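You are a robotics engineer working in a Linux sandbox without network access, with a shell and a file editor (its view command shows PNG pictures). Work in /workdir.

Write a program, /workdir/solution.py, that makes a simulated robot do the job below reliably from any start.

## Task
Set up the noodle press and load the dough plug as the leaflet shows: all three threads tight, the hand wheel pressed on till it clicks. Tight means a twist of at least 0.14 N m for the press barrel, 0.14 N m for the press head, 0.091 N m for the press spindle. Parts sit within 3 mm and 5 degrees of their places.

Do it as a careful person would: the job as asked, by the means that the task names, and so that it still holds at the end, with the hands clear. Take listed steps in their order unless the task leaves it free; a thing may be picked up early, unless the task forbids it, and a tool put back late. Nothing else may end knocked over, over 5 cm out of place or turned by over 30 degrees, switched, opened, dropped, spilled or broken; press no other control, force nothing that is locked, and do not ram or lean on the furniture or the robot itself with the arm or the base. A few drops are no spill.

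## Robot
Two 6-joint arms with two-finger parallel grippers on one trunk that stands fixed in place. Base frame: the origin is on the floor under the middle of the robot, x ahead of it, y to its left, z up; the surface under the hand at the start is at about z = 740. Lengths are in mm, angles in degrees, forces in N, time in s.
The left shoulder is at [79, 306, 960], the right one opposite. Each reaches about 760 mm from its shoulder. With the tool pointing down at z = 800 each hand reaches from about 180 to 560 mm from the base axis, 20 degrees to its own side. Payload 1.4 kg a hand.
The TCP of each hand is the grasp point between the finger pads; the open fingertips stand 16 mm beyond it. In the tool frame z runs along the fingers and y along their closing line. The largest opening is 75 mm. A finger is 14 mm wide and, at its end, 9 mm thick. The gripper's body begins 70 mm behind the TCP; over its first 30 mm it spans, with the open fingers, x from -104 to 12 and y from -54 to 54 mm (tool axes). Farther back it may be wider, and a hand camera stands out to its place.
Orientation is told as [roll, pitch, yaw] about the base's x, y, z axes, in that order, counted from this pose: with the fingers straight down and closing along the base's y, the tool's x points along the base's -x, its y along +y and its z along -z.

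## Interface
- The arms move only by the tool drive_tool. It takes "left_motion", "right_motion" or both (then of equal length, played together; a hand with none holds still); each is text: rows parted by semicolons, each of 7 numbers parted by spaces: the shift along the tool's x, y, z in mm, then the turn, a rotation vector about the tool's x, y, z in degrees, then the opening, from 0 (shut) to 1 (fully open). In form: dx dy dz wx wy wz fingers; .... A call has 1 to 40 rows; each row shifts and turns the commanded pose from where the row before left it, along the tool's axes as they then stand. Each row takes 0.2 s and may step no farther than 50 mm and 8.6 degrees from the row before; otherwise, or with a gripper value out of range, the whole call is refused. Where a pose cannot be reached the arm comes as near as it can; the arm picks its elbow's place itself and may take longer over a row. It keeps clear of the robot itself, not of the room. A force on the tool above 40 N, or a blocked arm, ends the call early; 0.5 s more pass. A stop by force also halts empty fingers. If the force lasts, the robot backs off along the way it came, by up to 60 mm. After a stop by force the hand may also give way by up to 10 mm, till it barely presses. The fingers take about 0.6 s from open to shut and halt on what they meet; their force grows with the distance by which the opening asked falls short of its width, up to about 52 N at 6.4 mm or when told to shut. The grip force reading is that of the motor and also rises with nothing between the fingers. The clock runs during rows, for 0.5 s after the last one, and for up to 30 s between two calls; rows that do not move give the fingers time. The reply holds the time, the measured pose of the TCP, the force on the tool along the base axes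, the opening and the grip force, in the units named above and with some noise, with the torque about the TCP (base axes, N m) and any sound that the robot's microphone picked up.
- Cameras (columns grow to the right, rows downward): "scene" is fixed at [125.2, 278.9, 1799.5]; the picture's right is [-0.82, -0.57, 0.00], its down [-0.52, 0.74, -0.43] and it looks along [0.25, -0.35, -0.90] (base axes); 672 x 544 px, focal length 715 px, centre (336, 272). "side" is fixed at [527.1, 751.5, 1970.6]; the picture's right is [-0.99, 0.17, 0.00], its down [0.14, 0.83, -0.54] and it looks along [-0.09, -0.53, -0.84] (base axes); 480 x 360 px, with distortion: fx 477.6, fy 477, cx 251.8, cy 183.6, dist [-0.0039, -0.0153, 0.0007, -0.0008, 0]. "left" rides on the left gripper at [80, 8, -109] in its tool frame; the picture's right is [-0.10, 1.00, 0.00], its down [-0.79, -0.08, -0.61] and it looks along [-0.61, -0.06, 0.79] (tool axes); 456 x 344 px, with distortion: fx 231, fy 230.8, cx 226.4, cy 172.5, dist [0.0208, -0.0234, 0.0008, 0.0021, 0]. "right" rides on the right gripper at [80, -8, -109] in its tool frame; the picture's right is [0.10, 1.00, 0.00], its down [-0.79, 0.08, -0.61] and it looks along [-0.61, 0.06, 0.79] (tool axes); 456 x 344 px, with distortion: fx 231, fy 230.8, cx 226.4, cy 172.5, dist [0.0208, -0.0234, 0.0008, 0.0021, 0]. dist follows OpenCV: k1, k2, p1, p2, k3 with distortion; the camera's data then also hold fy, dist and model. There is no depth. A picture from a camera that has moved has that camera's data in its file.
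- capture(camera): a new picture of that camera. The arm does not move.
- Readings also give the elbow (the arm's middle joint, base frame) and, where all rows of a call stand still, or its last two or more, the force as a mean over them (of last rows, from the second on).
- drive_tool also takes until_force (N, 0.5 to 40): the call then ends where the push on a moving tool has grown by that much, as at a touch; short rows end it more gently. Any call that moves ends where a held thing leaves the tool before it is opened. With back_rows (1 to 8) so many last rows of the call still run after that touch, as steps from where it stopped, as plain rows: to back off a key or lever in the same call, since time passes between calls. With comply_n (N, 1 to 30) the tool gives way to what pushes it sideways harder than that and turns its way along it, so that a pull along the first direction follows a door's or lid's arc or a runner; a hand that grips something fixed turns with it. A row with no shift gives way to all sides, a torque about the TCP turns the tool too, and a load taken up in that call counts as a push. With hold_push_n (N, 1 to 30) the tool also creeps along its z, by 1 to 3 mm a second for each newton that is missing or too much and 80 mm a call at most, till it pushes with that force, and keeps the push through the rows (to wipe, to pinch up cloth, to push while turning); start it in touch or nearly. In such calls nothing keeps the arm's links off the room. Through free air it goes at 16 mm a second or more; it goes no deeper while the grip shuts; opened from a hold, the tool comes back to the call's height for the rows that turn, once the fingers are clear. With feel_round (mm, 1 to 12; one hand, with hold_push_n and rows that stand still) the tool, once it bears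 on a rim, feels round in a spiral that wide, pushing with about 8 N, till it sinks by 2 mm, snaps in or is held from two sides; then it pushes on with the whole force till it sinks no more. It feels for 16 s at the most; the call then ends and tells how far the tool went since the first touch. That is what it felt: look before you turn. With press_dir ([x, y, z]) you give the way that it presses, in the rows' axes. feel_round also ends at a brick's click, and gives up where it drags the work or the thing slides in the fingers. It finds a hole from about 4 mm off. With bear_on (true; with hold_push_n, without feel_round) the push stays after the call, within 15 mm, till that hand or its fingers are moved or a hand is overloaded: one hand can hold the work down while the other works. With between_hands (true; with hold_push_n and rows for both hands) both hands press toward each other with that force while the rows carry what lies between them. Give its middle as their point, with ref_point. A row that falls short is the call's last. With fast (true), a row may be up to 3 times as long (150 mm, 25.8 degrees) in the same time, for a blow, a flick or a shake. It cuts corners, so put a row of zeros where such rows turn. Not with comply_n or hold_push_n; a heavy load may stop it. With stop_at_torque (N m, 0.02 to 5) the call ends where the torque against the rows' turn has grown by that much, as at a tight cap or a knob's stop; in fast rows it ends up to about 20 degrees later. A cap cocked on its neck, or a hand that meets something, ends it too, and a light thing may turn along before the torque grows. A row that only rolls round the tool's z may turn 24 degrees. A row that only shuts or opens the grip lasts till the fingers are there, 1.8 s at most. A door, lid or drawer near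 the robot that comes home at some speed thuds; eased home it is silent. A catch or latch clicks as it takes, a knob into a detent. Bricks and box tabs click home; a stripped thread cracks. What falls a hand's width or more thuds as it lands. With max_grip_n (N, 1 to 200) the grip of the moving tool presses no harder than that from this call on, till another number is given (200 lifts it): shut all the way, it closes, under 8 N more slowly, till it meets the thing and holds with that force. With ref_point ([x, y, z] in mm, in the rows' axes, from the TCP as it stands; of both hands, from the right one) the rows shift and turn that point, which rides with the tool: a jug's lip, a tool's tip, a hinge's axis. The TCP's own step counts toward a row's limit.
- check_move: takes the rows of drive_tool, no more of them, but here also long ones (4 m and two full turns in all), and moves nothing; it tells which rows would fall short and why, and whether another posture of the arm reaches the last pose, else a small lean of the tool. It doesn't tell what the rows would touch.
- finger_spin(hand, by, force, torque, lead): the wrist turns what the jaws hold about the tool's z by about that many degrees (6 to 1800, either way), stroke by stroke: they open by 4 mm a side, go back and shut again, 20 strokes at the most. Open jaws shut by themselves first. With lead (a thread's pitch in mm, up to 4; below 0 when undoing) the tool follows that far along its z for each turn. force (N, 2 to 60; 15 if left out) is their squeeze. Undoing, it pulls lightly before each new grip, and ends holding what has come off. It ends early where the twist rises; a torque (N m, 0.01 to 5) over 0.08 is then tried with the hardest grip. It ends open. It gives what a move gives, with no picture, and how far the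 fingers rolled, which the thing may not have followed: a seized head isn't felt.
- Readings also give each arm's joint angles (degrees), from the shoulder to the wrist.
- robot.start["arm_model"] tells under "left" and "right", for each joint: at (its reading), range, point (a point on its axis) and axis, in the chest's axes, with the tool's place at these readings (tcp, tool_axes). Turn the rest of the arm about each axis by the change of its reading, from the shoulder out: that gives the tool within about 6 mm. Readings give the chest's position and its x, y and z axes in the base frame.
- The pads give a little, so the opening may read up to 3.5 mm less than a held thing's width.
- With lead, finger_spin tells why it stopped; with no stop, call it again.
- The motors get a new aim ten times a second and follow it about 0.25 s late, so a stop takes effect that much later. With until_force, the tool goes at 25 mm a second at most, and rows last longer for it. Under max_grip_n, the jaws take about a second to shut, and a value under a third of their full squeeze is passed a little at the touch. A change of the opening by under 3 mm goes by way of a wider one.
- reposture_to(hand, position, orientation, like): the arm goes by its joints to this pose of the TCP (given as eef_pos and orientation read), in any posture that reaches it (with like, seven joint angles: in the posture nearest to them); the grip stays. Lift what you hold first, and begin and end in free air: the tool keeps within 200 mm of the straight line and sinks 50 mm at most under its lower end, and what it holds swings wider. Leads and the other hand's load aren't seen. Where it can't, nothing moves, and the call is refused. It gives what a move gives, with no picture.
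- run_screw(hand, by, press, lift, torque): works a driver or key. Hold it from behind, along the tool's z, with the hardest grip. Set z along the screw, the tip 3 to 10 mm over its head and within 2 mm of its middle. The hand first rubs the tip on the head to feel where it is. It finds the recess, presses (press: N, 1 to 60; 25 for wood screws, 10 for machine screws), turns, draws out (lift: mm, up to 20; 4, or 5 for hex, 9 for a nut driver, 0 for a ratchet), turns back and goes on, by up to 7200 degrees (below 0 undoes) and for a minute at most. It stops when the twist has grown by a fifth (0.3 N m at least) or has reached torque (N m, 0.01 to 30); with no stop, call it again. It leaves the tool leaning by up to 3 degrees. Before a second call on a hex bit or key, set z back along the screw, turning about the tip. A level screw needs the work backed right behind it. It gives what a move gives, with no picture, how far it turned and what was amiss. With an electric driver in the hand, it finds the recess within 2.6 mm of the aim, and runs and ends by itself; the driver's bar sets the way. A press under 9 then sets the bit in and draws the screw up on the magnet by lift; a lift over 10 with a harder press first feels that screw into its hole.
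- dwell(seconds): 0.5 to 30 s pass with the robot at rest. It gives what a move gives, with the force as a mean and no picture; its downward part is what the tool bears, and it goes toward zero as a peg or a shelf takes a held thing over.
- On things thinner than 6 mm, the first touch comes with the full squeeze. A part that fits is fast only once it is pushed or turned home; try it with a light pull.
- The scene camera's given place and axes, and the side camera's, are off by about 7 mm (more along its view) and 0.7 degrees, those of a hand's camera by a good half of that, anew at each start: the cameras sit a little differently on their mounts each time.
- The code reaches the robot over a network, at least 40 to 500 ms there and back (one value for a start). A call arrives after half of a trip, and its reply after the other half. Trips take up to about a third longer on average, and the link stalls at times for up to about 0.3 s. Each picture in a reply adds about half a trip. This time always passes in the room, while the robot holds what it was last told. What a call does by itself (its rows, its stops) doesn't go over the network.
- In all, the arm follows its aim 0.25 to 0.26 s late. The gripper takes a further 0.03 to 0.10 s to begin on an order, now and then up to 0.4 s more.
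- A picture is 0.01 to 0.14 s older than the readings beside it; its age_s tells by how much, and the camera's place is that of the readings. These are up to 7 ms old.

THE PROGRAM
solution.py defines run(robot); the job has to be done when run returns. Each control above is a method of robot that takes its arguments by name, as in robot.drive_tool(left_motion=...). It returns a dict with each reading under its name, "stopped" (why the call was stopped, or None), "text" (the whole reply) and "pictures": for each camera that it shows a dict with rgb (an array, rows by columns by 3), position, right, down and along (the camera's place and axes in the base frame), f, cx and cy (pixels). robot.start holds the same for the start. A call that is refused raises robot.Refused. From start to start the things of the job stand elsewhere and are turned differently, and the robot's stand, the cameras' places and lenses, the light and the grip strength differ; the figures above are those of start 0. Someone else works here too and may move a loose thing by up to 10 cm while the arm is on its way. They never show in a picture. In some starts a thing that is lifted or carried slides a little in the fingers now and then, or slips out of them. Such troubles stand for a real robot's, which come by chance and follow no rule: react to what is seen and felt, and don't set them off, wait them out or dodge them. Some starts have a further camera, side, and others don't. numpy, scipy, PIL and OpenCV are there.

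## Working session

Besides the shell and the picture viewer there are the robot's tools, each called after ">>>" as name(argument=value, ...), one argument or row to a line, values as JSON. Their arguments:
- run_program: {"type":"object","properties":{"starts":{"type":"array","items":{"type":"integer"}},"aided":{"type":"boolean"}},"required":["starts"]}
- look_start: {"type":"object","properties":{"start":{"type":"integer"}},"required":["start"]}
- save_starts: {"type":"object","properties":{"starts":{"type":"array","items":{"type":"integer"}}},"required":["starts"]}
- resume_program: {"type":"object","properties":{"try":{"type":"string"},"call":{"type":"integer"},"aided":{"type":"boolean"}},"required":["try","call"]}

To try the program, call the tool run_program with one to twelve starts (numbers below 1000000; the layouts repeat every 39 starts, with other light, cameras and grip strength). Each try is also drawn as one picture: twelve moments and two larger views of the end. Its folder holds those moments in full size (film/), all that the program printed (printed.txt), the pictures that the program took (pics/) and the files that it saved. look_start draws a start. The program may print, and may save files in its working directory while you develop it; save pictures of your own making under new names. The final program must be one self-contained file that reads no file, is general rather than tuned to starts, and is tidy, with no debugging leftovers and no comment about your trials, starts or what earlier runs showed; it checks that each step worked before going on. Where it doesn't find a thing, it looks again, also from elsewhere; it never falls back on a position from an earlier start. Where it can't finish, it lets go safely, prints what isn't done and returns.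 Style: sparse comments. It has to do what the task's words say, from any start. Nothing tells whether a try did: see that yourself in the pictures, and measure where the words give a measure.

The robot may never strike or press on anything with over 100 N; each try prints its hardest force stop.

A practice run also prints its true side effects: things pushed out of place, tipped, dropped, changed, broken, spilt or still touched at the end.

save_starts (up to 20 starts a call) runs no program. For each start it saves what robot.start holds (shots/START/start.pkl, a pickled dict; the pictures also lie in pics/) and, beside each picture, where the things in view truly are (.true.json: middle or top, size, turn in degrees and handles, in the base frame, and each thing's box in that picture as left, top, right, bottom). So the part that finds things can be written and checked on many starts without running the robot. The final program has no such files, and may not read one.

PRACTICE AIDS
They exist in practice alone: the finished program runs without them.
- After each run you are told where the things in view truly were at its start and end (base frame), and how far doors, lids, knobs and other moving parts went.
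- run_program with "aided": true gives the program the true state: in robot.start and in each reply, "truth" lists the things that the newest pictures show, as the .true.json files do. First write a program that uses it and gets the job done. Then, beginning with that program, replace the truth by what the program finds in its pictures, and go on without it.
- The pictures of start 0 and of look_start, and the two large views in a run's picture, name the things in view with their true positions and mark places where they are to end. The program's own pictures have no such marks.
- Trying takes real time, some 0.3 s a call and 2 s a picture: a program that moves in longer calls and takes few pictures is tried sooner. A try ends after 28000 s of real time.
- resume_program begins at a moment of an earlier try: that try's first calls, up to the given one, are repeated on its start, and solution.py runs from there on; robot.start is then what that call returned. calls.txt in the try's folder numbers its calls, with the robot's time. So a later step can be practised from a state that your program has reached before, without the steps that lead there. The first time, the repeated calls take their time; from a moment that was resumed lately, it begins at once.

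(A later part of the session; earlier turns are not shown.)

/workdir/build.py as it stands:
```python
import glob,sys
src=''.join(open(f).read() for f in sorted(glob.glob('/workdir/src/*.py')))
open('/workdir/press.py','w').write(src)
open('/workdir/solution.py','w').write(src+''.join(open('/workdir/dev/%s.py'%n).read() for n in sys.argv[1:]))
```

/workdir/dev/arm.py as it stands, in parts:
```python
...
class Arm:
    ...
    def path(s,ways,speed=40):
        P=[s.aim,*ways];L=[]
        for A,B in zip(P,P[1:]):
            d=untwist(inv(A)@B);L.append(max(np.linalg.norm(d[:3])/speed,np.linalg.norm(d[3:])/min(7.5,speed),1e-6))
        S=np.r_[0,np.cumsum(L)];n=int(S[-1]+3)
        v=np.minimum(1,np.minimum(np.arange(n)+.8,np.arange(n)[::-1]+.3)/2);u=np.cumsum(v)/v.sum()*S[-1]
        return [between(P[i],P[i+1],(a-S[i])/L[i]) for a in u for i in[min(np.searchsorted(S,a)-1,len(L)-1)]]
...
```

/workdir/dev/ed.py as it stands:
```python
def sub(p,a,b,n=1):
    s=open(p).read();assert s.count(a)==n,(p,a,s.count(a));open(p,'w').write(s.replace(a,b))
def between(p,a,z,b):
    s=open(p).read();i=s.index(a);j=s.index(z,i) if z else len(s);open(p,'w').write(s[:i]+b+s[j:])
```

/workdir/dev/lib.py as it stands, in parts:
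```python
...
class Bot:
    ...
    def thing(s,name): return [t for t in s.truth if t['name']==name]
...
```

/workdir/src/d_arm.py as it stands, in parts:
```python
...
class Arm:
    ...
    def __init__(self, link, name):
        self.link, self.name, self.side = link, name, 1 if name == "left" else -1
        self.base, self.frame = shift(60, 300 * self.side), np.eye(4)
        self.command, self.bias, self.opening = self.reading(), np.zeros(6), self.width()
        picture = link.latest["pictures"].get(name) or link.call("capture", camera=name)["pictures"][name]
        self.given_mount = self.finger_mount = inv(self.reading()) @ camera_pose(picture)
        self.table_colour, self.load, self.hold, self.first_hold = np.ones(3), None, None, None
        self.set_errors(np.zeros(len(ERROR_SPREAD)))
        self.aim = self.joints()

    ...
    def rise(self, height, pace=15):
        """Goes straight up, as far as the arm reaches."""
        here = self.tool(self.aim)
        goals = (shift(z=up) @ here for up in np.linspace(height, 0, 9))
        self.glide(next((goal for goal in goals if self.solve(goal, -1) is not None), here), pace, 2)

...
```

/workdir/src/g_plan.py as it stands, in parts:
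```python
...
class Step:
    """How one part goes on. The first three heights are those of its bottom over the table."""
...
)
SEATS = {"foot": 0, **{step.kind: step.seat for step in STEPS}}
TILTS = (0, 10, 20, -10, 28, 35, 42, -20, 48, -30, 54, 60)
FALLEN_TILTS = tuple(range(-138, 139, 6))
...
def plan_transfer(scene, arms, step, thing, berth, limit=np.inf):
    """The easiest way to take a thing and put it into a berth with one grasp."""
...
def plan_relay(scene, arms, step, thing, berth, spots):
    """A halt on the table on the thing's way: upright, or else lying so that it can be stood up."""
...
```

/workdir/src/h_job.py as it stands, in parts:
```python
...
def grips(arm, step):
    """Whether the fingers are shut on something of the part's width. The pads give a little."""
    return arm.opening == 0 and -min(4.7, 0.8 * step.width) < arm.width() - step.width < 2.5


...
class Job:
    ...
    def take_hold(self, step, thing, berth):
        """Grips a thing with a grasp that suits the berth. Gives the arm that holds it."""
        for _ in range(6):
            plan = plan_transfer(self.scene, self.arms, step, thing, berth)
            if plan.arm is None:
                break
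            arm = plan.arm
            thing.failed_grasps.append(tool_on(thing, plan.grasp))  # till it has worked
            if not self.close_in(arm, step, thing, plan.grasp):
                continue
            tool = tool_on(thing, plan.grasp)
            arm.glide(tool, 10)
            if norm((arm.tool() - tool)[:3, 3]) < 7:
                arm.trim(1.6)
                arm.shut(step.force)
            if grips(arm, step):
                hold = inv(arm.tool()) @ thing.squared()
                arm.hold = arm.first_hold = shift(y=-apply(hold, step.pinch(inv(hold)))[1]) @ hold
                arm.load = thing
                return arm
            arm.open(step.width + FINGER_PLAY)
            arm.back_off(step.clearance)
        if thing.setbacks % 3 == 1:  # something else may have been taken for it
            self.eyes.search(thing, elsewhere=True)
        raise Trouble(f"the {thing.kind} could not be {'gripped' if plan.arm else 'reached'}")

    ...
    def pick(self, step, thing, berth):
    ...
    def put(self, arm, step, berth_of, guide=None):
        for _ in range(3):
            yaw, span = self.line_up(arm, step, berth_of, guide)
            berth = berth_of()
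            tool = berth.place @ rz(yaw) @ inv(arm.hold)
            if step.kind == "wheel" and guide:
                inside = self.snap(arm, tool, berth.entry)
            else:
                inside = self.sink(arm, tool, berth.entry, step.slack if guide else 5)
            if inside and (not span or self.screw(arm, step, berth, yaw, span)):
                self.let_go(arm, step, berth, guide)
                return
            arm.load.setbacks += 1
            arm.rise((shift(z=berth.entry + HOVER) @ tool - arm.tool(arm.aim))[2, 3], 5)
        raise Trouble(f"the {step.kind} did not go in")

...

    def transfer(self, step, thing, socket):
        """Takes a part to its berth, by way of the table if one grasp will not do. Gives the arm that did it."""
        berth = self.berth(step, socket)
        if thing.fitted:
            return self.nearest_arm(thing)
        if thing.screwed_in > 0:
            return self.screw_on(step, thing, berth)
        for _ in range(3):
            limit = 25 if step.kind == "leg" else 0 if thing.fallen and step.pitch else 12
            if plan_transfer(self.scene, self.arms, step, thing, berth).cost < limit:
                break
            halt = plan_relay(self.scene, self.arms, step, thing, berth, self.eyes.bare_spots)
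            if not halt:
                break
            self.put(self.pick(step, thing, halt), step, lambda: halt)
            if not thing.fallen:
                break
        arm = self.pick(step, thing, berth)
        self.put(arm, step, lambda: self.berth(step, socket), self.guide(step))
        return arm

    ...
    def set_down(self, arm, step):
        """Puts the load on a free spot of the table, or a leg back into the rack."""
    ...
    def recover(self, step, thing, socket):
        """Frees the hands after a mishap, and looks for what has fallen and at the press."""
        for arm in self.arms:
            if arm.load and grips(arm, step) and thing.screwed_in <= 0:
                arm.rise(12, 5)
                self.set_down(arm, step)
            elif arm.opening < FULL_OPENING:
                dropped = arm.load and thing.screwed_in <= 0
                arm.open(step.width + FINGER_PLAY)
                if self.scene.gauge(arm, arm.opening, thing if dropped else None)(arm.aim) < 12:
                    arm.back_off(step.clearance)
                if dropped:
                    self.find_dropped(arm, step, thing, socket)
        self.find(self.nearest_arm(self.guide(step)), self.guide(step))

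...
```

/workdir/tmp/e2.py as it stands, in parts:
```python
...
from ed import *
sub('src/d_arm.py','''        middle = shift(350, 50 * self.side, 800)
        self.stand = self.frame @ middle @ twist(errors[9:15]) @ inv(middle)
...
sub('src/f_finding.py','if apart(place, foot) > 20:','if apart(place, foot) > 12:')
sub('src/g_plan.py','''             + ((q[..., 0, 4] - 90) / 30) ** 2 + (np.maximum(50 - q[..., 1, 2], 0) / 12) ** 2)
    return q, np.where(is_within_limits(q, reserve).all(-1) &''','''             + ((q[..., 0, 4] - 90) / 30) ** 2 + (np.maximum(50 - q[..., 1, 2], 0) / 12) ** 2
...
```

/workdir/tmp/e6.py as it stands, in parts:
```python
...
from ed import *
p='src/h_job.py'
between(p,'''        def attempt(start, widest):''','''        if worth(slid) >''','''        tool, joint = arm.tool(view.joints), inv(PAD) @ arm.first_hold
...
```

```bash
cd /workdir; python - <<'EOF'
import sys;sys.path.insert(0,'dev')
from ed import *
sub('src/g_plan.py','''SEATS = {"foot"''','''BY_THE_STUB = Step("spindle", "head", 200, 199, 187, 45.5, 9, 20)  # reaches a little farther
SEATS = {"foot"''')
sub('src/g_plan.py','48, -30, 54, 60)','48, -30, 54, 60, 66)')
between('src/h_job.py','''        for _ in range(3):
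            limit = 25''','''        arm = self.pick(step, thing, berth)
        self.put(arm, step, lambda: self.berth''','''        for _ in range(3):
            if not self.relay(step, thing, berth) or not thing.fallen:
                break
''')
sub('src/h_job.py','''    def transfer(self, step, thing, socket):''','''    def relay(self, step, thing, berth):
        """Moves a thing to a handier place on the table, if that is needed. Gives True if it did."""
        cost = plan_transfer(self.scene, self.arms, step, thing, berth).cost
        if cost < (25 if step.kind == "leg" else 0 if thing.fallen and step.pitch else 12):
            return False
        for manner in (step, BY_THE_STUB) if step.kind == "spindle" and np.isinf(cost) else (step,):
            halt = plan_relay(self.scene, self.arms, manner, thing, berth, self.eyes.bare_spots)
            if halt:
                self.put(self.pick(manner, thing, halt), manner, lambda: halt)
                return True
        return False

    def transfer(self, step, thing, socket):''')
sub('src/h_job.py','''                arm.load = thing
                return arm''','''                arm.load, arm.manner = thing, step
                return arm''')
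sub('src/h_job.py','''            if arm.load and grips(arm, step) and thing.screwed_in <= 0:
                arm.rise(12, 5)
                self.set_down(arm, step)''','''            if arm.load and grips(arm, arm.manner) and thing.screwed_in <= 0:
                arm.rise(12, 5)
                self.set_down(arm, arm.manner)''')
sub('src/d_arm.py','''        self.table_colour, self.load, self.hold, self.first_hold = np.ones(3), None, None, None
''','''        self.table_colour = np.ones(3)
        self.load = self.manner = self.hold = self.first_hold = None
''')
EOF
python build.py hook trace wraps; for s in 18 37; do echo == $s; awk '/======== wheel/{p=1} p' runs/037_start$s/trace.txt | grep -v "track\|feel_round" | cut -c1-190 | head -70; done
```

```text
== 18
 644 1282.4 fit_part ======== wheel cpu148
 657 1305.8   shut F[-2 -1 -0] Mz0.00 w52.6 z769.5
 657 1305.8   take_hold right tilt48 q[-3 46 105 -14 80 -11] left[1.6 0.7 0.5 -0.0 0.4 0.2]
 659 1308.2   load q0.83/129 best0.83 of 81   d [-2.4 0.2 1.0 -1.2 -1.5 0.2] [572.5 -310.1 770.6] y38 l0.5 true[578 -307 767] t1 err[-5.5 -3.1 3.6]
 659 1308.2 put berth [524.0 22.0 970.9] y-29 l0.0
 662 1319.9   load q0.83/128 best0.84 of 81   d [0.5 -0.2 -0.1 -0.1 -0.3 -0.0] [522.3 21.0 1020.3] y61 l0.2 true[524 22 1017] t2 err[-1.7 -1.0 3.3]
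 667 1330.0   load q0.83/129 best0.84 of 81   d [0.4 -0.1 -0.1 0.2 0.0 -0.1] [523.6 24.9 993.0] y61 l0.4 true[525 27 990] t2 err[-1.4 -2.1 3.0]
 670 1336.2   load q0.81/129 best0.83 of 81   d [-0.0 -0.0 0.0 -0.1 0.0 0.0] [524.3 23.0 990.6] y61 l0.1 true[526 24 987] t2 err[-1.7 -1.0 3.6]
 670 1336.2   line_up (90, None) tilt46 q[34 38 54 45 91 -0] bias[-0.1 0.0 -0.2 -0.3 0.2 -0.3]
 678 1364.8   sink !! False off[1.4 0.7 6.1] F[-1 -1 6] Mz0.01 w52.6 z1009.2 true[529 26 980] t2 err[-2.3 -1.3 1.4]
 681 1373.7     play 11 !! topped in row 11 (right hand): the arm was blocked F[2 0 -0] Mz-0.02 w52.6 z1008.7 q5 -0 lag[0.0 0.0 0.0 0.0 0.0 0.0] true[537 31 970] t27 err[0.6 -0.5 11.1]
 681 1373.7 snap TROUBLE the right arm stopped in row 11 (right hand): the arm was blocked; the commanded pose is now the measured one
 681 1373.7 put TROUBLE the right arm stopped in row 11 (right hand): the arm was blocked; the commanded pose is now the measured one
 681 1373.7 transfer TROUBLE the right arm stopped in row 11 (right hand): the arm was blocked; the commanded pose is now the measured one
 681 1373.7 recover !! wheel true[537 31 970] t27 err[-12.7 -8.0 20.6]
 682 1375.7 put !! halt [370.0 -40.0 740.0] y0 l0.0
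 684 1381.4   load q0.50/150 best0.74 of 81  !! slid d [-10.4 5.6 9.5 1.4 0.9 14.4] [342.6 -60.7 790.0] y84 l4.9 true[354 -52 769] t32 err[-11.4 -8.7 21.0]
 691 1394.9   load q0.71/150 best0.73 of 81  !! slid d [-1.3 1.3 0.6 -0.2 -0.8 -3.4] [366.1 -41.6 752.0] y67 l1.0 true[380 -34 732] t28 err[-13.9 -7.6 20.0]
 698 1407.4   load q0.67/145 best0.73 of 81  !! slid d [0.4 -0.4 -2.9 -1.4 -2.4 25.5] [371.3 -39.9 749.3] y96 l3.1 true[385 -32 732] t28 err[-13.7 -7.9 17.3]
 703 1417.5   load q0.67/123 best0.76 of 81  !! slid d [3.6 -11.0 -0.7 -6.0 -0.3 -8.0] [380.5 -40.0 749.3] y62 l5.9 true[385 -38 731] t31 err[-4.5 -2.0 18.3]
 707 1425.6   load q0.73/98 best0.76 of 81  !! slid d [1.6 -3.4 -1.1 -1.2 -0.6 -3.2] [354.2 -50.8 775.3] y87 l2.2 true[354 -49 756] t40 err[0.2 -1.8 19.3]
 713 1437.1   load q0.68/99 best0.72 of 81  !! slid d [1.8 -2.3 -1.4 -0.3 -0.6 -4.6] [370.7 -38.4 747.7] y85 l0.4 true[369 -38 730] t38 err[1.7 -0.4 17.7]
 716 1443.1   load q0.64/99 best0.68 of 81  !! slid d [-2.6 3.8 0.5 3.7 2.0 5.5] [365.1 -43.0 749.0] y96 l4.3 true[367 -40 731] t38 err[-1.9 -3.0 18.0]
 720 1450.9   load q0.73/102 best0.76 of 81  !! slid d [0.5 -2.2 0.4 -3.1 -0.4 -1.7] [371.2 -39.0 749.4] y88 l2.9 true[370 -37 732] t34 err[1.2 -2.0 17.4]
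 724 1458.1   load q0.75/100 best0.76 of 81  !! slid d [0.5 -0.8 -0.3 -0.1 -0.5 -3.4] [350.5 -53.0 774.7] y87 l3.4 true[350 -52 756] t41 err[0.5 -1.0 18.7]
 730 1469.8   load q0.74/100 best0.75 of 81  !! slid d [0.3 -0.3 0.0 -0.3 -0.2 -0.2] [368.7 -39.5 750.2] y90 l0.3 true[367 -38 732] t37 err[1.7 -1.5 18.2]
 730 1469.8   line_up (90, None) tilt38 q[38 29 128 -12 87 -3] bias[-0.5 2.4 -2.2 -3.4 -0.1 -0.3]
 741 1502.5   sink !! False off[1.8 0.3 6.9] F[0 -1 7] Mz0.02 w52.6 z770.1 true[370 -37 730] t37 err[2.0 -2.6 16.9]
 745 1508.5   load q0.76/100 best0.77 of 81  !! slid d [-0.7 0.8 0.3 0.5 0.4 0.7] [346.8 -54.4 776.0] y91 l4.5 true[347 -54 757] t42 err[-0.2 -0.4 19.0]
 752 1522.6   load q0.74/99 best0.76 of 81  !! slid d [1.3 -1.6 -0.6 -1.1 -0.7 -1.6] [369.3 -39.6 748.6] y88 l1.1 true[367 -39 731] t37 err[2.3 -0.6 17.6]
 752 1522.6   line_up (90, None) tilt38 q[38 29 128 -12 87 -2] bias[-0.6 2.5 -2.5 -3.2 0.0 -0.2]
 763 1555.7   sink !! False off[0.3 -0.1 6.6] F[-1 -0 7] Mz0.01 w52.6 z770.2 true[368 -38 730] t38 err[2.5 -2.0 16.7]
 767 1561.6   load q0.75/97 best0.76 of 81   d [-0.2 0.3 -0.0 0.5 0.3 -0.0] [347.1 -52.5 777.5] y81 l3.9 true[346 -52 759] t42 err[1.1 -0.5 18.5]
 774 1575.3   load q0.72/97 best0.74 of 81  !! slid d [-0.4 0.4 0.3 -0.1 0.1 -0.0] [366.9 -41.8 749.5] y80 l0.2 true[365 -40 732] t38 err[1.9 -1.8 17.5]
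 781 1588.4   load q0.69/103 best0.73 of 81  !! slid d [-1.9 3.9 0.3 3.8 1.4 9.2] [362.5 -43.9 748.5] y89 l4.6 true[365 -41 730] t39 err[-2.5 -2.9 18.5]
 788 1602.1   load q0.74/99 best0.78 of 81  !! slid d [1.2 -3.2 0.3 -3.3 -1.6 -4.9] [370.3 -41.3 749.3] y75 l3.4 true[370 -41 732] t34 err[0.3 -0.3 17.3]
 792 1610.2   load q0.73/100 best0.74 of 81   d [-0.5 0.1 -0.1 0.3 0.7 -0.1] [346.1 -53.6 775.4] y90 l4.4 true[346 -52 757] t41 err[0.1 -1.6 18.4]
 799 1624.3   load q0.72/100 best0.75 of 81  !! slid d [1.1 -1.2 -0.3 -0.8 -0.8 -3.5] [368.1 -41.2 748.8] y86 l0.8 true[366 -40 731] t37 err[2.1 -1.2 17.8]
 806 1637.3   load q0.65/100 best0.71 of 81  !! slid d [-2.3 3.8 0.4 3.8 1.7 6.5] [363.0 -44.4 748.5] y96 l4.5 true[366 -42 730] t39 err[-3.0 -2.4 18.5]
 813 1650.3   load q0.71/103 best0.75 of 81  !! slid d [2.4 -4.5 -0.5 -3.4 -1.8 -5.9] [370.1 -41.0 747.4] y84 l3.4 true[368 -42 731] t35 err[2.1 1.0 16.4]
 817 1658.5   load q0.76/99 best0.76 of 81   d [-0.7 0.6 0.3 0.2 0.3 -0.0] [348.1 -54.5 775.5] y90 l3.8 true[347 -54 757] t41 err[1.1 -0.5 18.5]
 824 1672.8   load q0.73/99 best0.75 of 81  !! slid d [-0.5 0.2 0.4 -0.5 0.3 -0.7] [368.1 -41.2 750.0] y89 l0.5 true[366 -40 733] t37 err[2.1 -1.2 17.0]
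 824 1672.8   line_up (90, None) tilt38 q[39 29 129 -12 87 -2] bias[-0.4 2.5 -2.5 -3.4 0.0 -0.4]
 835 1706.1   sink !! False off[-1.3 -1.8 6.7] F[-2 -1 8] Mz-0.02 w52.6 z769.9 true[367 -39 730] t37 err[1.9 -2.7 16.8]
 836 1707.9 put TROUBLE the wheel did not go in
 836 1707.9 recover TROUBLE the wheel did not go in
 836 1707.9 recover !! wheel true[365 -42 730] t38 err[3.1 0.8 20.0]
 837 1709.9 put !! halt [370.0 -40.0 740.0] y0 l0.0
 840 1713.6   load q0.75/99 best0.76 of 81   d [-0.3 0.6 0.1 0.6 -0.1 -0.2] [348.3 -54.7 776.4] y90 l3.9 true[348 -54 758] t41 err[0.3 -0.7 18.4]
 847 1727.3   load q0.70/97 best0.72 of 81  !! slid d [0.7 -1.2 -0.2 -1.2 -0.4 -1.5] [368.9 -41.5 748.4] y88 l1.1 true[366 -41 731] t38 err[2.9 -0.5 17.4]
 854 1740.5   load q0.67/98 best0.70 of 81  !! slid d [-1.0 2.4 -0.2 3.1 1.0 6.1] [364.2 -43.5 748.0] y96 l3.9 true[366 -42 730] t39 err[-1.8 -1.5 18.0]
 861 1753.4   load q0.67/103 best0.73 of 81  !! slid d [-1.7 -0.3 1.3 -2.8 0.6 -2.8] [366.5 -44.5 749.1] y87 l2.6 true[366 -41 731] t36 err[0.5 -3.5 18.1]
 865 1761.3   load q0.73/100 best0.76 of 81  !! slid d [1.5 -0.8 -0.8 0.7 -0.6 0.5] [349.0 -51.5 774.2] y90 l3.9 true[349 -51 755] t41 err[0.0 -0.5 19.2]
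 872 1775.0   load q0.70/100 best0.73 of 81  !! slid d [1.8 -2.0 -0.6 -1.2 -1.0 -1.8] [368.8 -40.5 748.4] y88 l1.4 true[366 -40 731] t37 err[2.8 -0.5 17.4]
 879 1788.6   load q0.66/99 best0.70 of 81  !! slid d [-2.9 4.9 0.8 4.4 1.7 7.5] [361.8 -44.8 748.6] y97 l5.1 true[364 -42 730] t39 err[-2.2 -2.8 18.6]
 886 1802.0   load q0.71/108 best0.74 of 81  !! slid d [2.3 -4.6 -0.5 -3.1 -1.7 -6.1] [370.9 -40.1 747.6] y84 l3.1 true[368 -40 731] t35 err[2.9 -0.1 16.6]
 890 1810.0   load q0.73/100 best0.74 of 81   d [-0.6 0.6 0.2 0.6 0.4 0.0] [348.2 -53.5 776.3] y90 l3.9 true[347 -54 759] t41 err[1.2 0.5 17.3]
 897 1823.4   load q0.66/100 best0.71 of 81  !! slid d [-5.2 3.9 2.6 -0.8 2.1 0.5] [362.6 -47.4 750.1] y91 l2.6 true[365 -42 731] t38 err[-2.4 -5.4 19.1]
 900 1829.8   load q0.72/104 best0.73 of 81  !! slid d [1.0 -1.2 -0.6 -0.3 -0.2 -1.7] [370.8 -39.6 749.1] y88 l0.9 true[372 -35 730] t36 err[-1.2 -4.6 19.1]
 900 1829.8   line_up (90, None) tilt40 q[38 30 129 -15 86 -1] bias[-0.5 2.5 -2.5 -3.2 0.1 -0.2]
 911 1862.9   sink !! False off[-1.3 -1.9 8.3] F[-1 -1 7] Mz-0.03 w52.6 z770.1 true[370 -36 730] t37 err[-1.3 -6.1 18.3]
 915 1868.5   load q0.71/99 best0.76 of 81  !! slid d [2.7 -1.2 -0.5 0.2 -2.0 3.0] [348.5 -51.6 775.1] y83 l3.0 true[350 -51 755] t41 err[-1.5 -0.6 20.1]
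 922 1882.6   load q0.67/100 best0.72 of 81  !! slid d [-8.2 13.0 9.2 -1.6 -3.5 0.9] [353.7 -47.8 758.2] y81 l3.6 true[368 -40 730] t38 err[-14.3 -7.8 28.2]
 929 1896.0   load q0.66/101 best0.72 of 81  !! slid d [8.4 -13.3 -10.8 2.3 2.8 -3.0] [390.3 -29.1 747.6] y77 l1.8 true[391 -27 730] t39 err[-0.7 -2.1 17.6]
 936 1909.4   load q0.69/105 best0.73 of 81  !! slid d [-0.7 1.2 -0.5 2.0 1.4 2.8] [363.3 -44.5 747.9] y83 l3.2 true[364 -43 730] t38 err[-0.7 -1.5 17.9]
 940 1917.9   load q0.67/106 best0.71 of 81  !! slid d [1.9 -3.2 -0.5 -2.3 -1.2 -4.6] [349.9 -50.6 775.4] y86 l1.1 true[347 -51 758] t38 err[2.9 0.4 17.4]
 947 1931.4   load q0.66/100 best0.70 of 81  !! slid d [-2.8 4.0 0.9 3.1 1.7 6.0] [361.0 -46.5 748.2] y96 l4.2 true[362 -43 731] t38 err[-1.0 -3.5 17.2]
 954 1944.3   load q0.73/104 best0.75 of 81  !! slid d [1.4 -2.9 -0.1 -2.6 -1.1 -2.5] [368.8 -40.8 747.9] y88 l2.4 true[367 -40 731] t34 err[1.8 -0.8 16.9]
 961 1957.5   load q0.69/103 best0.72 of 81  !! slid d [-0.8 1.9 -0.0 2.0 0.7 2.3] [363.3 -44.1 747.6] y92 l2.6 true[364 -43 731] t37 err[-0.7 -1.1 16.6]
 965 1965.5   load q0.67/108 best0.71 of 81  !! slid d [-6.4 10.6 10.3 -1.4 0.2 -1.0] [336.4 -60.5 785.5] y89 l2.8 true[347 -53 756] t38 err[-10.6 -7.5 29.5]
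== 37
 803 1883.0 fit_part ======== wheel cpu389
 813 1901.0   shut F[-1 -0 0] Mz0.00 w52.9 z770.3
 813 1901.0   take_hold right tilt35 q[12 46 94 9 75 -21] left[0.6 1.2 0.3 -0.0 0.4 -0.1]
 815 1903.3   load q0.80/86 best0.83 of 81  !! slid d [-7.6 -4.9 3.9 -0.7 1.5 -4.4] [534.7 -167.9 775.5] y6 l2.6 true[540 -165 770] t1 err[-5.3 -2.9 5.5]
 815 1903.3 put berth [416.9 51.0 971.0] y-31 l0.0
 818 1913.9   load q0.84/89 best0.84 of 81   d [-0.5 -0.5 0.2 -0.1 0.4 0.2] [415.5 49.6 1017.1] y9 l0.9 true[421 52 1012] t1 err[-5.5 -2.4 5.1]
 825 1927.2   load q0.85/89 best0.86 of 81   d [-0.2 -0.2 0.0 0.2 0.1 -0.1] [416.1 52.9 988.3] y9 l0.3 true[421 57 983] t2 err[-4.9 -4.1 5.3]
 825 1927.2   line_up (40, None) tilt37 q[44 29 65 50 91 3] bias[-0.4 1.2 -2.5 1.4 -0.7 -0.3]
 836 1960.5   sink !! False off[1.3 0.8 10.1] F[-2 -1 6] Mz-0.03 w52.8 z1008.8 true[424 57 981] t2 err[-6.3 -4.8 3.2]
 840 1972.1     play 11 !! topped in row 11 (right hand): the arm was blocked F[-0 1 1] Mz-0.04 w52.5 z989.0 q5 3 lag[0.0 0.0 0.0 0.0 0.0 0.0] true[433 66 948] t48 err[-3.0 -1.7 16.2]
 840 1972.1 snap TROUBLE the right arm stopped in row 11 (right hand): the arm was blocked; the commanded pose is now the measured one
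 840 1972.1 put TROUBLE the right arm stopped in row 11 (right hand): the arm was blocked; the commanded pose is now the measured one
 840 1972.1 transfer TROUBLE the right arm stopped in row 11 (right hand): the arm was blocked; the commanded pose is now the measured one
 840 1972.1 recover !! wheel true[433 66 948] t48 err[-16.9 -13.1 40.3]
 841 1974.0 put !! halt [368.3 -105.8 740.0] y0 l0.0
 843 1979.7   load q0.62/99 best0.79 of 81  !! slid d [6.8 4.7 12.5 14.6 -21.6 1.0] [362.1 -115.2 789.4] y-1 l22.9 true[358 -117 758] t53 err[4.1 1.8 31.4]
 850 1993.2   load q0.40/67 best0.71 of 81  !! slid d [9.8 8.5 -19.0 2.5 -2.0 14.2] [370.7 -106.6 741.8] y14 l1.1 true[360 -118 733] t78 err[10.7 11.4 8.8]
 856 2004.6   load q0.71/76 best0.73 of 81   d [0.2 0.2 -0.2 0.5 -0.2 0.3] [368.0 -105.5 748.0] y1 l0.4 true[355 -111 739] t80 err[13.0 5.5 9.0]
 856 2004.6   line_up (0, None) tilt8 q[32 35 106 33 94 14] bias[0.4 1.1 -2.4 -1.4 -0.6 0.4]
 862 2021.2   sink True off[0.2 -0.5 2.1] F[-0 -0 5] Mz0.01 w52.5 z774.6 true[356 -112 733] t79 err[12.6 5.8 9.1]
 866 2026.2 look_for !! spindle
 871 2038.3 look_for !! wheel
 879 2051.2 search !! wheel cpu407
 882 2061.4   suspects q0.89/11 best0.72 of 14 ['[376.3 -291.0 760.7] y-155 l37.6', '[367.8 -282.2 760.1] y-125 l36.6'] true[358 -113 736] t90 err[10.3 7.2 4.0]
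 886 2076.9   suspects q0.43/96 best0.53 of 14 [] true[358 -113 736] t90 err[10.3 7.2 4.0]
 886 2076.9   suspects q0.48/96 best0.61 of 14 [] true[358 -113 736] t90 err[10.3 7.2 4.0]
 886 2076.9   examine q0.39/95 best0.39 of 2 None
 890 2086.8   suspects q0.42/94 best0.59 of 14 [] true[358 -113 736] t90 err[10.3 7.2 4.0]
 890 2086.8   suspects q0.44/96 best0.59 of 14 [] true[358 -113 736] t90 err[10.3 7.2 4.0]
 890 2086.8   examine q0.36/95 best0.36 of 2 None
 892 2090.8   suspects q0.82/30 best0.83 of 14 ['[113.9 35.7 740.1] y54 l0.1', '[113.9 35.8 740.2] y6 l0.1'] true[358 -113 736] t90 err[10.3 7.2 4.0]
 894 2104.7   suspects q0.40/108 best0.64 of 10 [] true[358 -113 736] t90 err[10.3 7.2 4.0]
 894 2104.7   examine q0.38/107 None
 896 2107.8   suspects q0.36/110 best0.66 of 10 ['[133.6 46.7 745.5] y-177 l40.8', '[134.3 44.5 746.3] y169 l41.3'] true[358 -113 736] t90 err[10.3 7.2 4.0]
 896 2107.8   examine q0.35/111 best0.66 of 3 None
 899 2121.0   suspects q0.88/38 best0.88 of 14 ['[372.1 -289.2 753.9] y52 l0.2', '[372.1 -289.2 753.9] y-4 l0.2'] true[358 -113 736] t90 err[10.3 7.2 4.0]
 901 2135.4   suspects q0.68/93 best0.79 of 14 ['[416.5 -7.5 761.8] y-96 l39.4', '[332.6 21.1 746.8] y9 l30.5'] true[358 -113 736] t90 err[10.3 7.2 4.0]
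 906 2161.2   suspects q0.54/83 best0.68 of 14 ['[423.9 -6.6 762.4] y-103 l38.1', '[429.8 -16.1 762.0] y-171 l36.2'] true[358 -113 736] t90 err[10.3 7.2 4.0]
 906 2161.2   suspects q0.53/95 best0.69 of 14 ['[407.2 -5.6 761.1] y77 l40.3', '[439.5 -5.5 761.5] y132 l34.5'] true[358 -113 736] t90 err[10.3 7.2 4.0]
 906 2161.2   examine q0.65/92 best0.71 of 18 None
 911 2178.4   suspects q0.58/91 best0.62 of 13 [] true[358 -113 736] t90 err[10.3 7.2 4.0]
 911 2178.4   suspects q0.62/93 best0.70 of 12 ['[332.5 18.0 748.2] y15 l36.2', '[331.6 30.1 747.5] y5 l35.0'] true[358 -113 736] t90 err[10.3 7.2 4.0]
 911 2178.4   examine q0.67/86 best0.69 of 10 None
 914 2188.1   suspects q0.67/36 best0.79 of 14 ['[336.5 -134.0 747.1] y-7 l36.6', '[334.7 -146.5 746.5] y26 l37.3'] true[358 -113 736] t90 err[10.3 7.2 4.0]
 918 2206.2   suspects q0.63/94 best0.71 of 14 ['[356.1 -110.4 745.5] y-74 l42.6', '[358.8 -119.9 739.9] y44 l0.0'] true[358 -113 736] t90 err[10.3 7.2 4.0]
 918 2206.2   suspects q0.49/92 best0.61 of 14 [] true[358 -113 736] t90 err[10.3 7.2 4.0]
 918 2206.2   examine q0.70/102 best0.72 of 12 None
 922 2218.8   suspects q0.60/96 best0.70 of 13 ['[369.1 -125.6 746.9] y158 l40.7', '[339.2 -127.1 746.7] y1 l43.7'] true[358 -113 736] t90 err[10.3 7.2 4.0]
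 922 2218.8   suspects q0.44/93 best0.57 of 14 [] true[358 -113 736] t90 err[10.3 7.2 4.0]
 922 2218.8   examine q0.53/113 best0.69 of 8 None
 924 2224.8   suspects q0.65/94 best0.81 of 14 ['[394.1 -26.7 753.7] y8 l0.1', '[364.2 -107.7 740.0] y9 l0.1'] true[358 -113 736] t90 err[10.3 7.2 4.0]
 928 2242.1   suspects q0.52/90 best0.69 of 13 ['[426.3 -19.1 762.3] y177 l38.1', '[421.6 -19.4 762.8] y-143 l38.7'] true[358 -113 736] t90 err[10.3 7.2 4.0]
 928 2242.1   suspects q0.64/87 best0.68 of 12 ['[419.1 -44.0 747.8] y94 l44.7', '[406.2 -40.2 748.5] y50 l37.2'] true[358 -113 736] t90 err[10.3 7.2 4.0]
 928 2242.1   examine q0.52/82 best0.72 of 12 None
 932 2253.5   suspects q0.62/96 best0.76 of 12 ['[353.0 -111.0 748.0] y6 l35.6'] true[358 -113 736] t90 err[10.3 7.2 4.0]
 932 2253.5   suspects q0.55/93 best0.64 of 12 [] true[358 -113 736] t90 err[10.3 7.2 4.0]
 932 2253.5   examine q0.63/96 best0.77 of 4 None
 934 2259.7   suspects q0.86/15 best0.78 of 14 ['[386.2 -24.6 754.0] y43 l0.0', '[335.8 14.7 747.9] y19 l39.7'] true[358 -113 736] t90 err[10.3 7.2 4.0]
 938 2277.7   suspects q0.66/88 best0.74 of 14 ['[363.4 -41.1 746.5] y62 l41.9', '[368.1 -2.2 760.5] y-36 l38.7'] true[358 -113 736] t90 err[10.3 7.2 4.0]
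 938 2277.7   suspects q0.63/87 best0.68 of 11 ['[386.3 -1.6 761.3] y-132 l41.0'] true[358 -113 736] t90 err[10.3 7.2 4.0]
 938 2277.7   examine q0.61/87 best0.72 of 14 None
 943 2294.8   suspects q0.56/84 best0.62 of 14 [] true[358 -113 736] t90 err[10.3 7.2 4.0]
 943 2294.8   suspects q0.67/94 best0.73 of 13 ['[331.4 13.8 748.6] y22 l39.0', '[341.6 -1.5 744.4] y33 l41.8'] true[358 -113 736] t90 err[10.3 7.2 4.0]
 943 2294.8   examine q0.68/93 best0.76 of 12 None
 946 2306.0   suspects q0.60/90 best0.78 of 14 ['[575.3 189.6 745.0] y100 l35.1', '[547.9 163.5 747.5] y97 l39.7'] true[358 -113 736] t90 err[10.3 7.2 4.0]
 951 2325.9   suspects q0.35/85 best0.55 of 14 [] true[358 -113 736] t90 err[10.3 7.2 4.0]
 951 2325.9   suspects q0.41/81 best0.70 of 14 ['[563.0 227.5 774.0] y3 l34.7'] true[358 -113 736] t90 err[10.3 7.2 4.0]
 951 2325.9   examine q0.27/68 best0.70 of 4 None
 955 2334.3   suspects q0.24/78 best0.33 of 11 [] true[358 -113 736] t90 err[10.3 7.2 4.0]
 955 2334.3   suspects q0.13/73 best0.23 of 11 [] true[358 -113 736] t90 err[10.3 7.2 4.0]
```

```bash
cd /workdir; cat tmp/il.py; cat dev/replay.py; cat tmp/v.py
```

```text
import sys,glob,re,pickle;sys.path[:0]=['/workdir','/workdir/dev','/workdir/tmp']
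import press as P,numpy as np,replay,cv2
from cal import NAMES,place
from multiprocessing import Pool
cv2.setNumThreads(1);np.set_printoptions(suppress=True,precision=1,linewidth=200)
kinds=sys.argv[1].split(',')
def one(run):
    job,V,K=replay.calibrated(P,run);out=[];P.grips=lambda *a:True
    for l in open(run+'/trace.txt'):
        w=l.split()
        if len(w)<4 or not w[0].isdigit(): continue
        n=int(w[0])
        if '========' in l: kind=w[4]
        if w[2]=='take_hold' and 'TROUBLE' not in l: fresh=True
        if w[2]=='load' and kind in kinds:
            v=V[n];arm=v.arm;f=[f for f in K['fits'] if f[0]==n and f[1]==kind][0];step=[s for s in P.STEPS if s.kind==kind][0]
            if fresh:
                job.scene.things=[];arm.load=job.scene.add(kind,v.pose@f[2]);arm.hold=arm.first_hold=arm.mount@f[2];fresh=False
            h=arm.first_hold;h0=arm.hold;ok=job.inspect_load(v,step);pl=v.pose@P.inv(arm.mount)@arm.hold
            m=re.search(r'\] y\S+ l(\S+) true\[(.*?)\] t(\d+) err\[(.*?)\]',l)
            if not m: continue
            T=np.array(m[2].split(),float)
            out.append((run[5:],n,kind,ok,h is not arm.first_hold,'slid' in l,P.lean(pl),float(m[1]),int(m[3]),pl[:3,3]-T,np.array(m[4].split(),float)))
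    return out
R=sum(Pool(2).map(one,sorted(sum((glob.glob(f'runs/{r}*') for r in sys.argv[2:]),[])),1),[])
for r in R:
    if not r[3] or r[4] or r[5] or abs(r[6]-r[8])>3: print(r[0],r[1],r[2],'' if r[3] else 'POOR','slid' if r[4] else '-','was' if r[5] else '-','lean %.1f (was %.1f) true %d'%r[6:9],r[9],'was',r[10])
for k in kinds:
    S=[r for r in R if r[2]==k];print(k,len(S),'errz',np.mean([r[9][2] for r in S]).round(2),np.std([r[9][2] for r in S]).round(2),'was',np.mean([r[10][2] for r in S]).round(2),np.std([r[10][2] for r in S]).round(2))
import pickle,glob,os,cv2,numpy as np
def load(run):
    L=pickle.load(open(f'{run}/log.pkl','rb'))
    F=sorted([f for f in glob.glob(f'{run}/pics/*.png') if not os.path.basename(f).startswith('000')],key=lambda f:int(os.path.basename(f).split('_')[0]))
    C=[l for l in L if l['name']=='capture'];F=F[len(F)-len(C):]
    for l,f in zip(C,F): l['file']=f
    return L
def reply(l):
    r=dict(l['r'])
    if 'file' in l:
        c=l['k']['camera'];r['pictures']={c:{**r['pictures'][c],'rgb':cv2.imread(l['file'])[:,:,::-1].copy()}}
    return r
class End(Exception): pass
class Replay:
    class Refused(Exception): pass
    def __init__(s,run): s.L=load(run);s.start=s.L[0]['r'];s.i=0
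    def __getattr__(s,name):
        def f(**k):
            s.i+=1
            if s.i>=len(s.L) or s.L[s.i]['name']!=name: raise End(s.i)
            return reply(s.L[s.i])
        return f
def views(P,run):
    """Job and all views of a logged run, without running the program."""
    R=Replay(run);job=P.Job(R);V=[]
    for i,l in enumerate(R.L):
        if 'left_eef_pos' in l['r']: job.link.latest=l['r']
        if 'file' in l:
            c=l['k']['camera'];a=[a for a in job.arms if a.name==c][0];v=P.View(a,reply(l)['pictures'][c]);v.truth=l['r'].get('truth');v.n=i;V.append(v)
    return job,V
def calibrated(P,run):
    """Job and views (by call number) with the calibration that the run found."""
    job,V=views(P,run);K=pickle.load(open(run+'/keep.pkl','rb'))
    for a in job.arms:
        a.finger_mount,e,a.frame,a.table_colour=K['cal'][a.name];a.set_errors(e)
        if int(os.path.basename(run)[:3])<37: m=P.shift(350,50*a.side,800);a.stand=a.frame@m@P.twist(e[9:15])@P.inv(m)
    for v in V: v.mask_fingers()
    return job,{v.n:v for v in V},K
def drawn(v,items,zoom=4,size=440,box=None):
    im=cv2.resize((255*(v.rgb[:,:,::-1]/255)**.7).astype(np.uint8),None,fx=zoom,fy=zoom,interpolation=cv2.INTER_CUBIC);pts=[]
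    for (shape,at),col in zip(items,[(0,0,255),(0,255,0),(255,0,0),(255,0,255),(0,255,255)]*9):
        px=v.outline(shape,at)[1];pts+=list(px)
        for u,w in px: cv2.circle(im,(int((u+.5)*zoom),int((w+.5)*zoom)),2,col,-1)
    if pts:
        c=(np.min(pts,0)+np.max(pts,0))/2;r=box or max(45,(np.max(pts,0)-np.min(pts,0)).max()/2+10);c=np.clip(c,r,None)
        im=im[int((c[1]-r)*zoom):int((c[1]+r)*zoom),int((c[0]-r)*zoom):int((c[0]+r)*zoom)]
    im=cv2.resize(im,None,fx=size/max(im.shape),fy=size/max(im.shape),interpolation=cv2.INTER_AREA)
    out=np.zeros((size,size,3),np.uint8);out[:im.shape[0],:im.shape[1]]=im[:size,:size];cv2.putText(out,str(v.n),(5,18),0,.6,(0,255,255),2);return out
def sheet(ims,cols=3):
    ims=list(ims)
    while len(ims)%cols and len(ims)>cols: ims.append(0*ims[0])
    cv2.imwrite('/workdir/tmp/m.png',np.vstack([np.hstack(ims[i:i+cols]) for i in range(0,len(ims),cols)]))
import sys;sys.path[:0]=['/workdir','/workdir/dev']
import press as P,numpy as np,replay,cv2
ims=[]
for a in sys.argv[1:]:
    run,ns=a.split(':');job,V,K=replay.calibrated(P,'runs/'+run.replace('_','_start'))
    for n in map(int,ns.split(',')):
        v=V[n];im=cv2.resize((255*(v.rgb[:,:,::-1]/255)**.75).astype(np.uint8),None,fx=1.4,fy=1.4,interpolation=cv2.INTER_CUBIC);seen=set()
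        for f in K['fits']:
            if f[0]==n and f[1] not in seen:
                seen.add(f[1])
                for u,w in v.outline(P.SHAPES[f[1]],f[3])[1]: cv2.circle(im,(int((u+.5)*1.4),int((w+.5)*1.4)),1,(0,255,0),-1)
        cv2.putText(im,run+' %d'%n,(5,18),0,.6,(0,255,255),2);ims.append(im)
replay.sheet(ims,3)
```

```bash
cd /workdir; cat src/c_vision.py
```

```text
# Vision

FINGER_CORNERS = np.array([
    [[-43.8, 2.1, -30.1], [-8.75, 0.2, 10.45], [4.55, 0.8, 16.35], [7.4, 2.6, 12.8], [8.15, 7.05, -15.05],
     [7.6, 22.95, -51.55], [3.95, 25.65, -69.25]],
    [[-53.8, 1.85, -42.25], [-6.9, -0.85, 11.9], [4.7, 0.05, 16.0], [7.8, 1.35, 12.2], [8.05, 5.95, -14.6],
     [8.25, 23.2, -56.2], [6.65, 24.55, -64.75]]])
PALM_CORNERS = np.array([[9, -57, -67], [9, 57, -67]])


class Fingers:
    """The outline of the fingers in their hand's picture, in the tool frame."""

    def __init__(self, side, width):
        self.corners = (FINGER_CORNERS + [0, width / 2, 0]) * [[[1, side, 1]], [[1, -side, 1]]]
        self.rows = np.array([[*point, *unit(b - a)] for finger in self.corners
                              for a, b, count in zip(finger, finger[1:], (22, 7, 2, 10, 30, 12))
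                              for point in a + (b - a) * np.linspace(0.1, 0.9, count)[:, None]])

    def edges(self, _eye):
        return self.rows[:, :3], self.rows[:, 3:]

    def hides(self, points, _eye):
        return np.zeros(len(points), bool)


@dataclass
class Fit:
    """A shape's pose in the camera frame, how sure it is, and how much of the outline was met."""
    pose: np.ndarray
    information: np.ndarray
    quality: float = 0.0
    count: int = 0

    def merit(self):
        return self.quality * min(1, self.count / 30)


def camera_pose(picture):
    u, _, vt = np.linalg.svd(np.c_[picture["right"], picture["down"], picture["along"]])
    return pose(u @ vt, picture["position"])


def certainty(*spreads):
    return np.diag(1 / np.array(spreads, float) ** 2)


def hinged(information, joint):
    """Information about a pose, from that about a frame in which it stands at joint."""
    axes = joint[:3, :3]
    carried = np.block([[axes, np.radians(np.cross(joint[:3, 3], axes.T).T)], [0 * axes, axes]])
    return carried.T @ information @ carried


def edge_map(image):
    """The edges of an image as complex numbers of twice their angle, at most 1 strong."""
    slope = (cv2.Sobel(image, -1, 1, 0) + 1j * cv2.Sobel(image, -1, 0, 1)) / 8
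    edge = (slope * slope).sum(2)
    return edge / (abs(edge) + 3 * np.sqrt(abs(edge)) + 6)


class View:
    """One picture of a hand camera."""

    def __init__(self, arm, picture):
        self.arm, self.rgb = arm, picture["rgb"]
        self.joints = inverse(arm.side, camera_pose(picture) @ inv(arm.given_mount))
        self.fingers = Fingers(arm.side, arm.width())
        self.focal = np.array([picture["f"], picture.get("fy", picture["f"])])
        self.centre = np.array([picture["cx"], picture["cy"]])
        self.distortion = np.array(picture.get("dist", np.zeros(5)), float)
        self.size = np.array(self.rgb.shape[1::-1])
        self.image = cv2.GaussianBlur(np.sqrt(self.rgb.astype(np.float32) + 8) * 20, (0, 0), 0.6)
        self.mask_fingers()

    @property
    def pose(self):
        return self.arm.tool(self.joints) @ self.arm.mount

    def mask_fingers(self):
        mask = np.zeros(self.rgb.shape[:2], np.uint8)
        for corners in (*self.fingers.corners, PALM_CORNERS):
            top = self.project(apply(inv(self.arm.mount), corners))
            outline = np.vstack([top, [[top[-1, 0], len(mask)], [top[0, 0], len(mask)]]])
            cv2.fillPoly(mask, [np.round(outline).astype(np.int32)], 1)
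        self.mask = cv2.dilate(mask, np.ones((5, 5), np.uint8))

    def project(self, points):
        p = points[..., :2] / np.maximum(points[..., 2:], 1)
        r = np.minimum((p * p).sum(-1, keepdims=True), 2.5)
        k1, k2, p1, p2, k3 = self.distortion[:5]
        p = p * (1 + r * (k1 + r * (k2 + r * k3))) + 2 * p[..., :1] * p[..., 1:] * [p1, p2] + (r + 2 * p * p) * [p2, p1]
        return p * self.focal + self.centre

    def outline(self, shape, at, others=()):
        """The visible edge points of a shape at a pose in the camera frame, their pixels and normals."""
        eye = inv(at)[:3, 3]
        points, tangents = shape.edges(eye)
        seen = apply(at, points)
        pixels = self.project(seen)
        shown = ((pixels > 3) & (pixels < self.size - 4)).all(1) & (seen[:, 2] > 20)
        if shape is not self.fingers:
            u, v = np.round(pixels[shown]).astype(int).T
            shown[shown] = (self.mask[v, u] == 0) | (apply(self.arm.mount, seen[shown])[:, 0] > 11)
        shown[shown] = ~shape.hides(points[shown], eye)
        for other, place in others:
            back = inv(place)
            shown[shown] = ~other.hides(apply(back, seen[shown]), back[:3, 3], 1.5)
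        along = self.project(seen[shown] + 0.1 * tangents[shown] @ at[:3, :3].T) - pixels[shown]
        return points[shown], pixels[shown], unit(along)[:, ::-1] * [1, -1]

    def crossings(self, pixels, normals, reach):
        """Offsets and strengths of the picture's edges along the normals."""
        steps = np.arange(-reach - 1, reach + 1.1, 0.5)
        line, along = pixels[:, None] + steps[:, None] * normals[:, None], normals[:, None, ::-1] * [1, -1]
        colours = sum(cv2.remap(self.image, np.float32(line + k * along), None, cv2.INTER_CUBIC,
                                borderMode=cv2.BORDER_REPLICATE) for k in (-1.2, 0, 1.2)) / 3
        change = norm(colours[:, 2:] - colours[:, :-2])
        before, here, after = change[:, :-2], change[:, 1:-1], change[:, 2:]
        peak = (here > before) & (here >= after)
        offsets = steps[2:-2] + 0.25 * peak * (before - after) / np.where(peak, before - 2 * here + after, -1)
        return offsets, peak * here ** 2 / (here ** 2 + 25) * np.sqrt(here / (here + 20))

    def fit(self, shape, expected, prior, others=(), start=None, widest=3):
        """Moves a shape's outline onto the edges of the picture, from so many pixels away."""
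        at = expected if start is None else start
        for width in (width for width in (7, 5, 4, 3, 2, 1.3, 0.9, 0.7) if width <= widest):
            points, pixels, normals = self.outline(shape, at, others)
            if len(points) < 8:
                return Fit(expected, np.zeros((6, 6)))
            offsets, strengths = self.crossings(pixels, normals, int(2.5 * width + 1.5))
            seen = apply(at, points)
            slopes = np.stack([((self.project(seen + 0.1 * axis) - pixels) * normals).sum(1) * 10
                               for axis in at[:3, :3].T], 1)
            jacobian = np.c_[slopes, np.radians(np.cross(points, slopes))]
            pull, step = prior @ untwist(inv(expected) @ at), np.zeros(6)
            for _ in range(5):
                likely = strengths * np.exp(-0.5 * ((offsets - (jacobian @ step)[:, None]) / width) ** 2)
                total = likely.sum(1) + 1e-12
                met = total / (total + 0.08)
                weighted = jacobian.T * met / max(width, 1) ** 2
                information = weighted @ jacobian
                step = np.linalg.solve(information + prior, weighted @ ((likely * offsets).sum(1) / total) - pull)
            at = at @ twist(step)
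        return Fit(at, information, met.mean(), len(points))

    def scan(self, shape, tilt, spots):
        """Tries a shape at rest on each spot, turned every way. Gives the likeliest poses."""
        back, rest, found = inv(self.pose), shape.resting(tilt), []
        edges = gaussian_filter(edge_map(self.image) * (1 - self.mask), 1.0)
        busy = maximum_filter(abs(edges), 15) > 0.2

        def sample(image, seen):
            u, v = np.moveaxis(np.clip(self.project(seen) + 0.5, 0, self.size - 1).astype(int), -1, 0)
            return image[v, u]

        middles = apply(back, spots + apply(rest, [0, 0, shape.height / 2]))
        spots = spots[sample(busy, middles) & (abs(self.project(middles) - self.size / 2) < self.size / 2).all(1)]
        tiles = np.unique(spots // [48, 48, 1], axis=0, return_inverse=True)[1].ravel()
        for tile in (spots[tiles == index] for index in set(tiles)):
            for yaw in np.arange(0, 360 if tilt % 180 else shape.period or 1, 10):
                at = back @ shift(*tile.mean(0)) @ rz(yaw) @ rest
                points, _, normals = self.outline(shape, at)
                if len(points) > 20:
                    some = np.linspace(0, len(points) - 1, 60).astype(int)
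                    seen = apply(at, points[some]) + ((tile - tile.mean(0)) @ back[:3, :3].T)[:, None]
                    scores = (sample(edges, seen) @ (normals[some] @ [1, -1j]) ** 2).real
                    found.append((scores.max(), shift(*tile[scores.argmax()]) @ rz(yaw) @ rest))
        best = []
        for _, place in sorted(found, key=lambda option: -option[0])[:60]:
            if all(norm(untwist(inv(other) @ place)) > 25 for other in best):
                best.append(place)
        return best[:6]


class Chart:
    """A top view of part of the table, merged from pictures at any height above it."""
    CELL = 2.5

    def __init__(self, views, low, high):
        self.views, self.layers = views, {}
        self.grid = np.stack(np.meshgrid(*[np.arange(a, b, self.CELL) for a, b in zip(low, high)]), -1)

    def layer(self, height):
        """Edges, colours and how well each cell was seen."""
        if height not in self.layers:
            edges, colours, total = 0, 0, 1e-6
            for view in self.views:
                back = inv(view.pose)
                seen = self.grid @ back[:3, :2].T + apply(back, [0, 0, TABLE + height])
                pixels = np.float32(view.project(seen))
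                image = cv2.remap(view.image, pixels, None, cv2.INTER_LINEAR, borderMode=cv2.BORDER_REPLICATE)
                shown = cv2.erode(cv2.remap(1 - view.mask, pixels, None, cv2.INTER_NEAREST), np.ones((3, 3)))
                weight = np.float32(shown * (seen[..., 2] > 20) * (300 / norm(seen)) ** 4)
                edges = edges + weight * edge_map(image)
                colours = colours + weight[..., None] * 2 * np.log(image / view.arm.table_colour)
                total = total + weight
            self.layers[height] = edges / total, colours / total[..., None], total
        return self.layers[height]

    def gather(self, values, points, weights):
        """For each cell, the weighted sum of the values at these offsets from it."""
        cells = np.round(np.asarray(points) / self.CELL).astype(int)
        half = abs(cells).max()
        kernel = np.zeros((2 * half + 1, 2 * half + 1), np.result_type(weights, np.float32))
        np.add.at(kernel, (half - cells[:, 1], half - cells[:, 0]), weights)
        return fftconvolve(values, kernel, "same").real

    def peaks(self, score, count, spacing):
        found, score = [], score.copy()
        for _ in range(count):
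            cell = np.unravel_index(score.argmax(), score.shape)
            found.append(cell)
            score[norm(self.grid - self.grid[cell]) < spacing] = -np.inf
        return found
```

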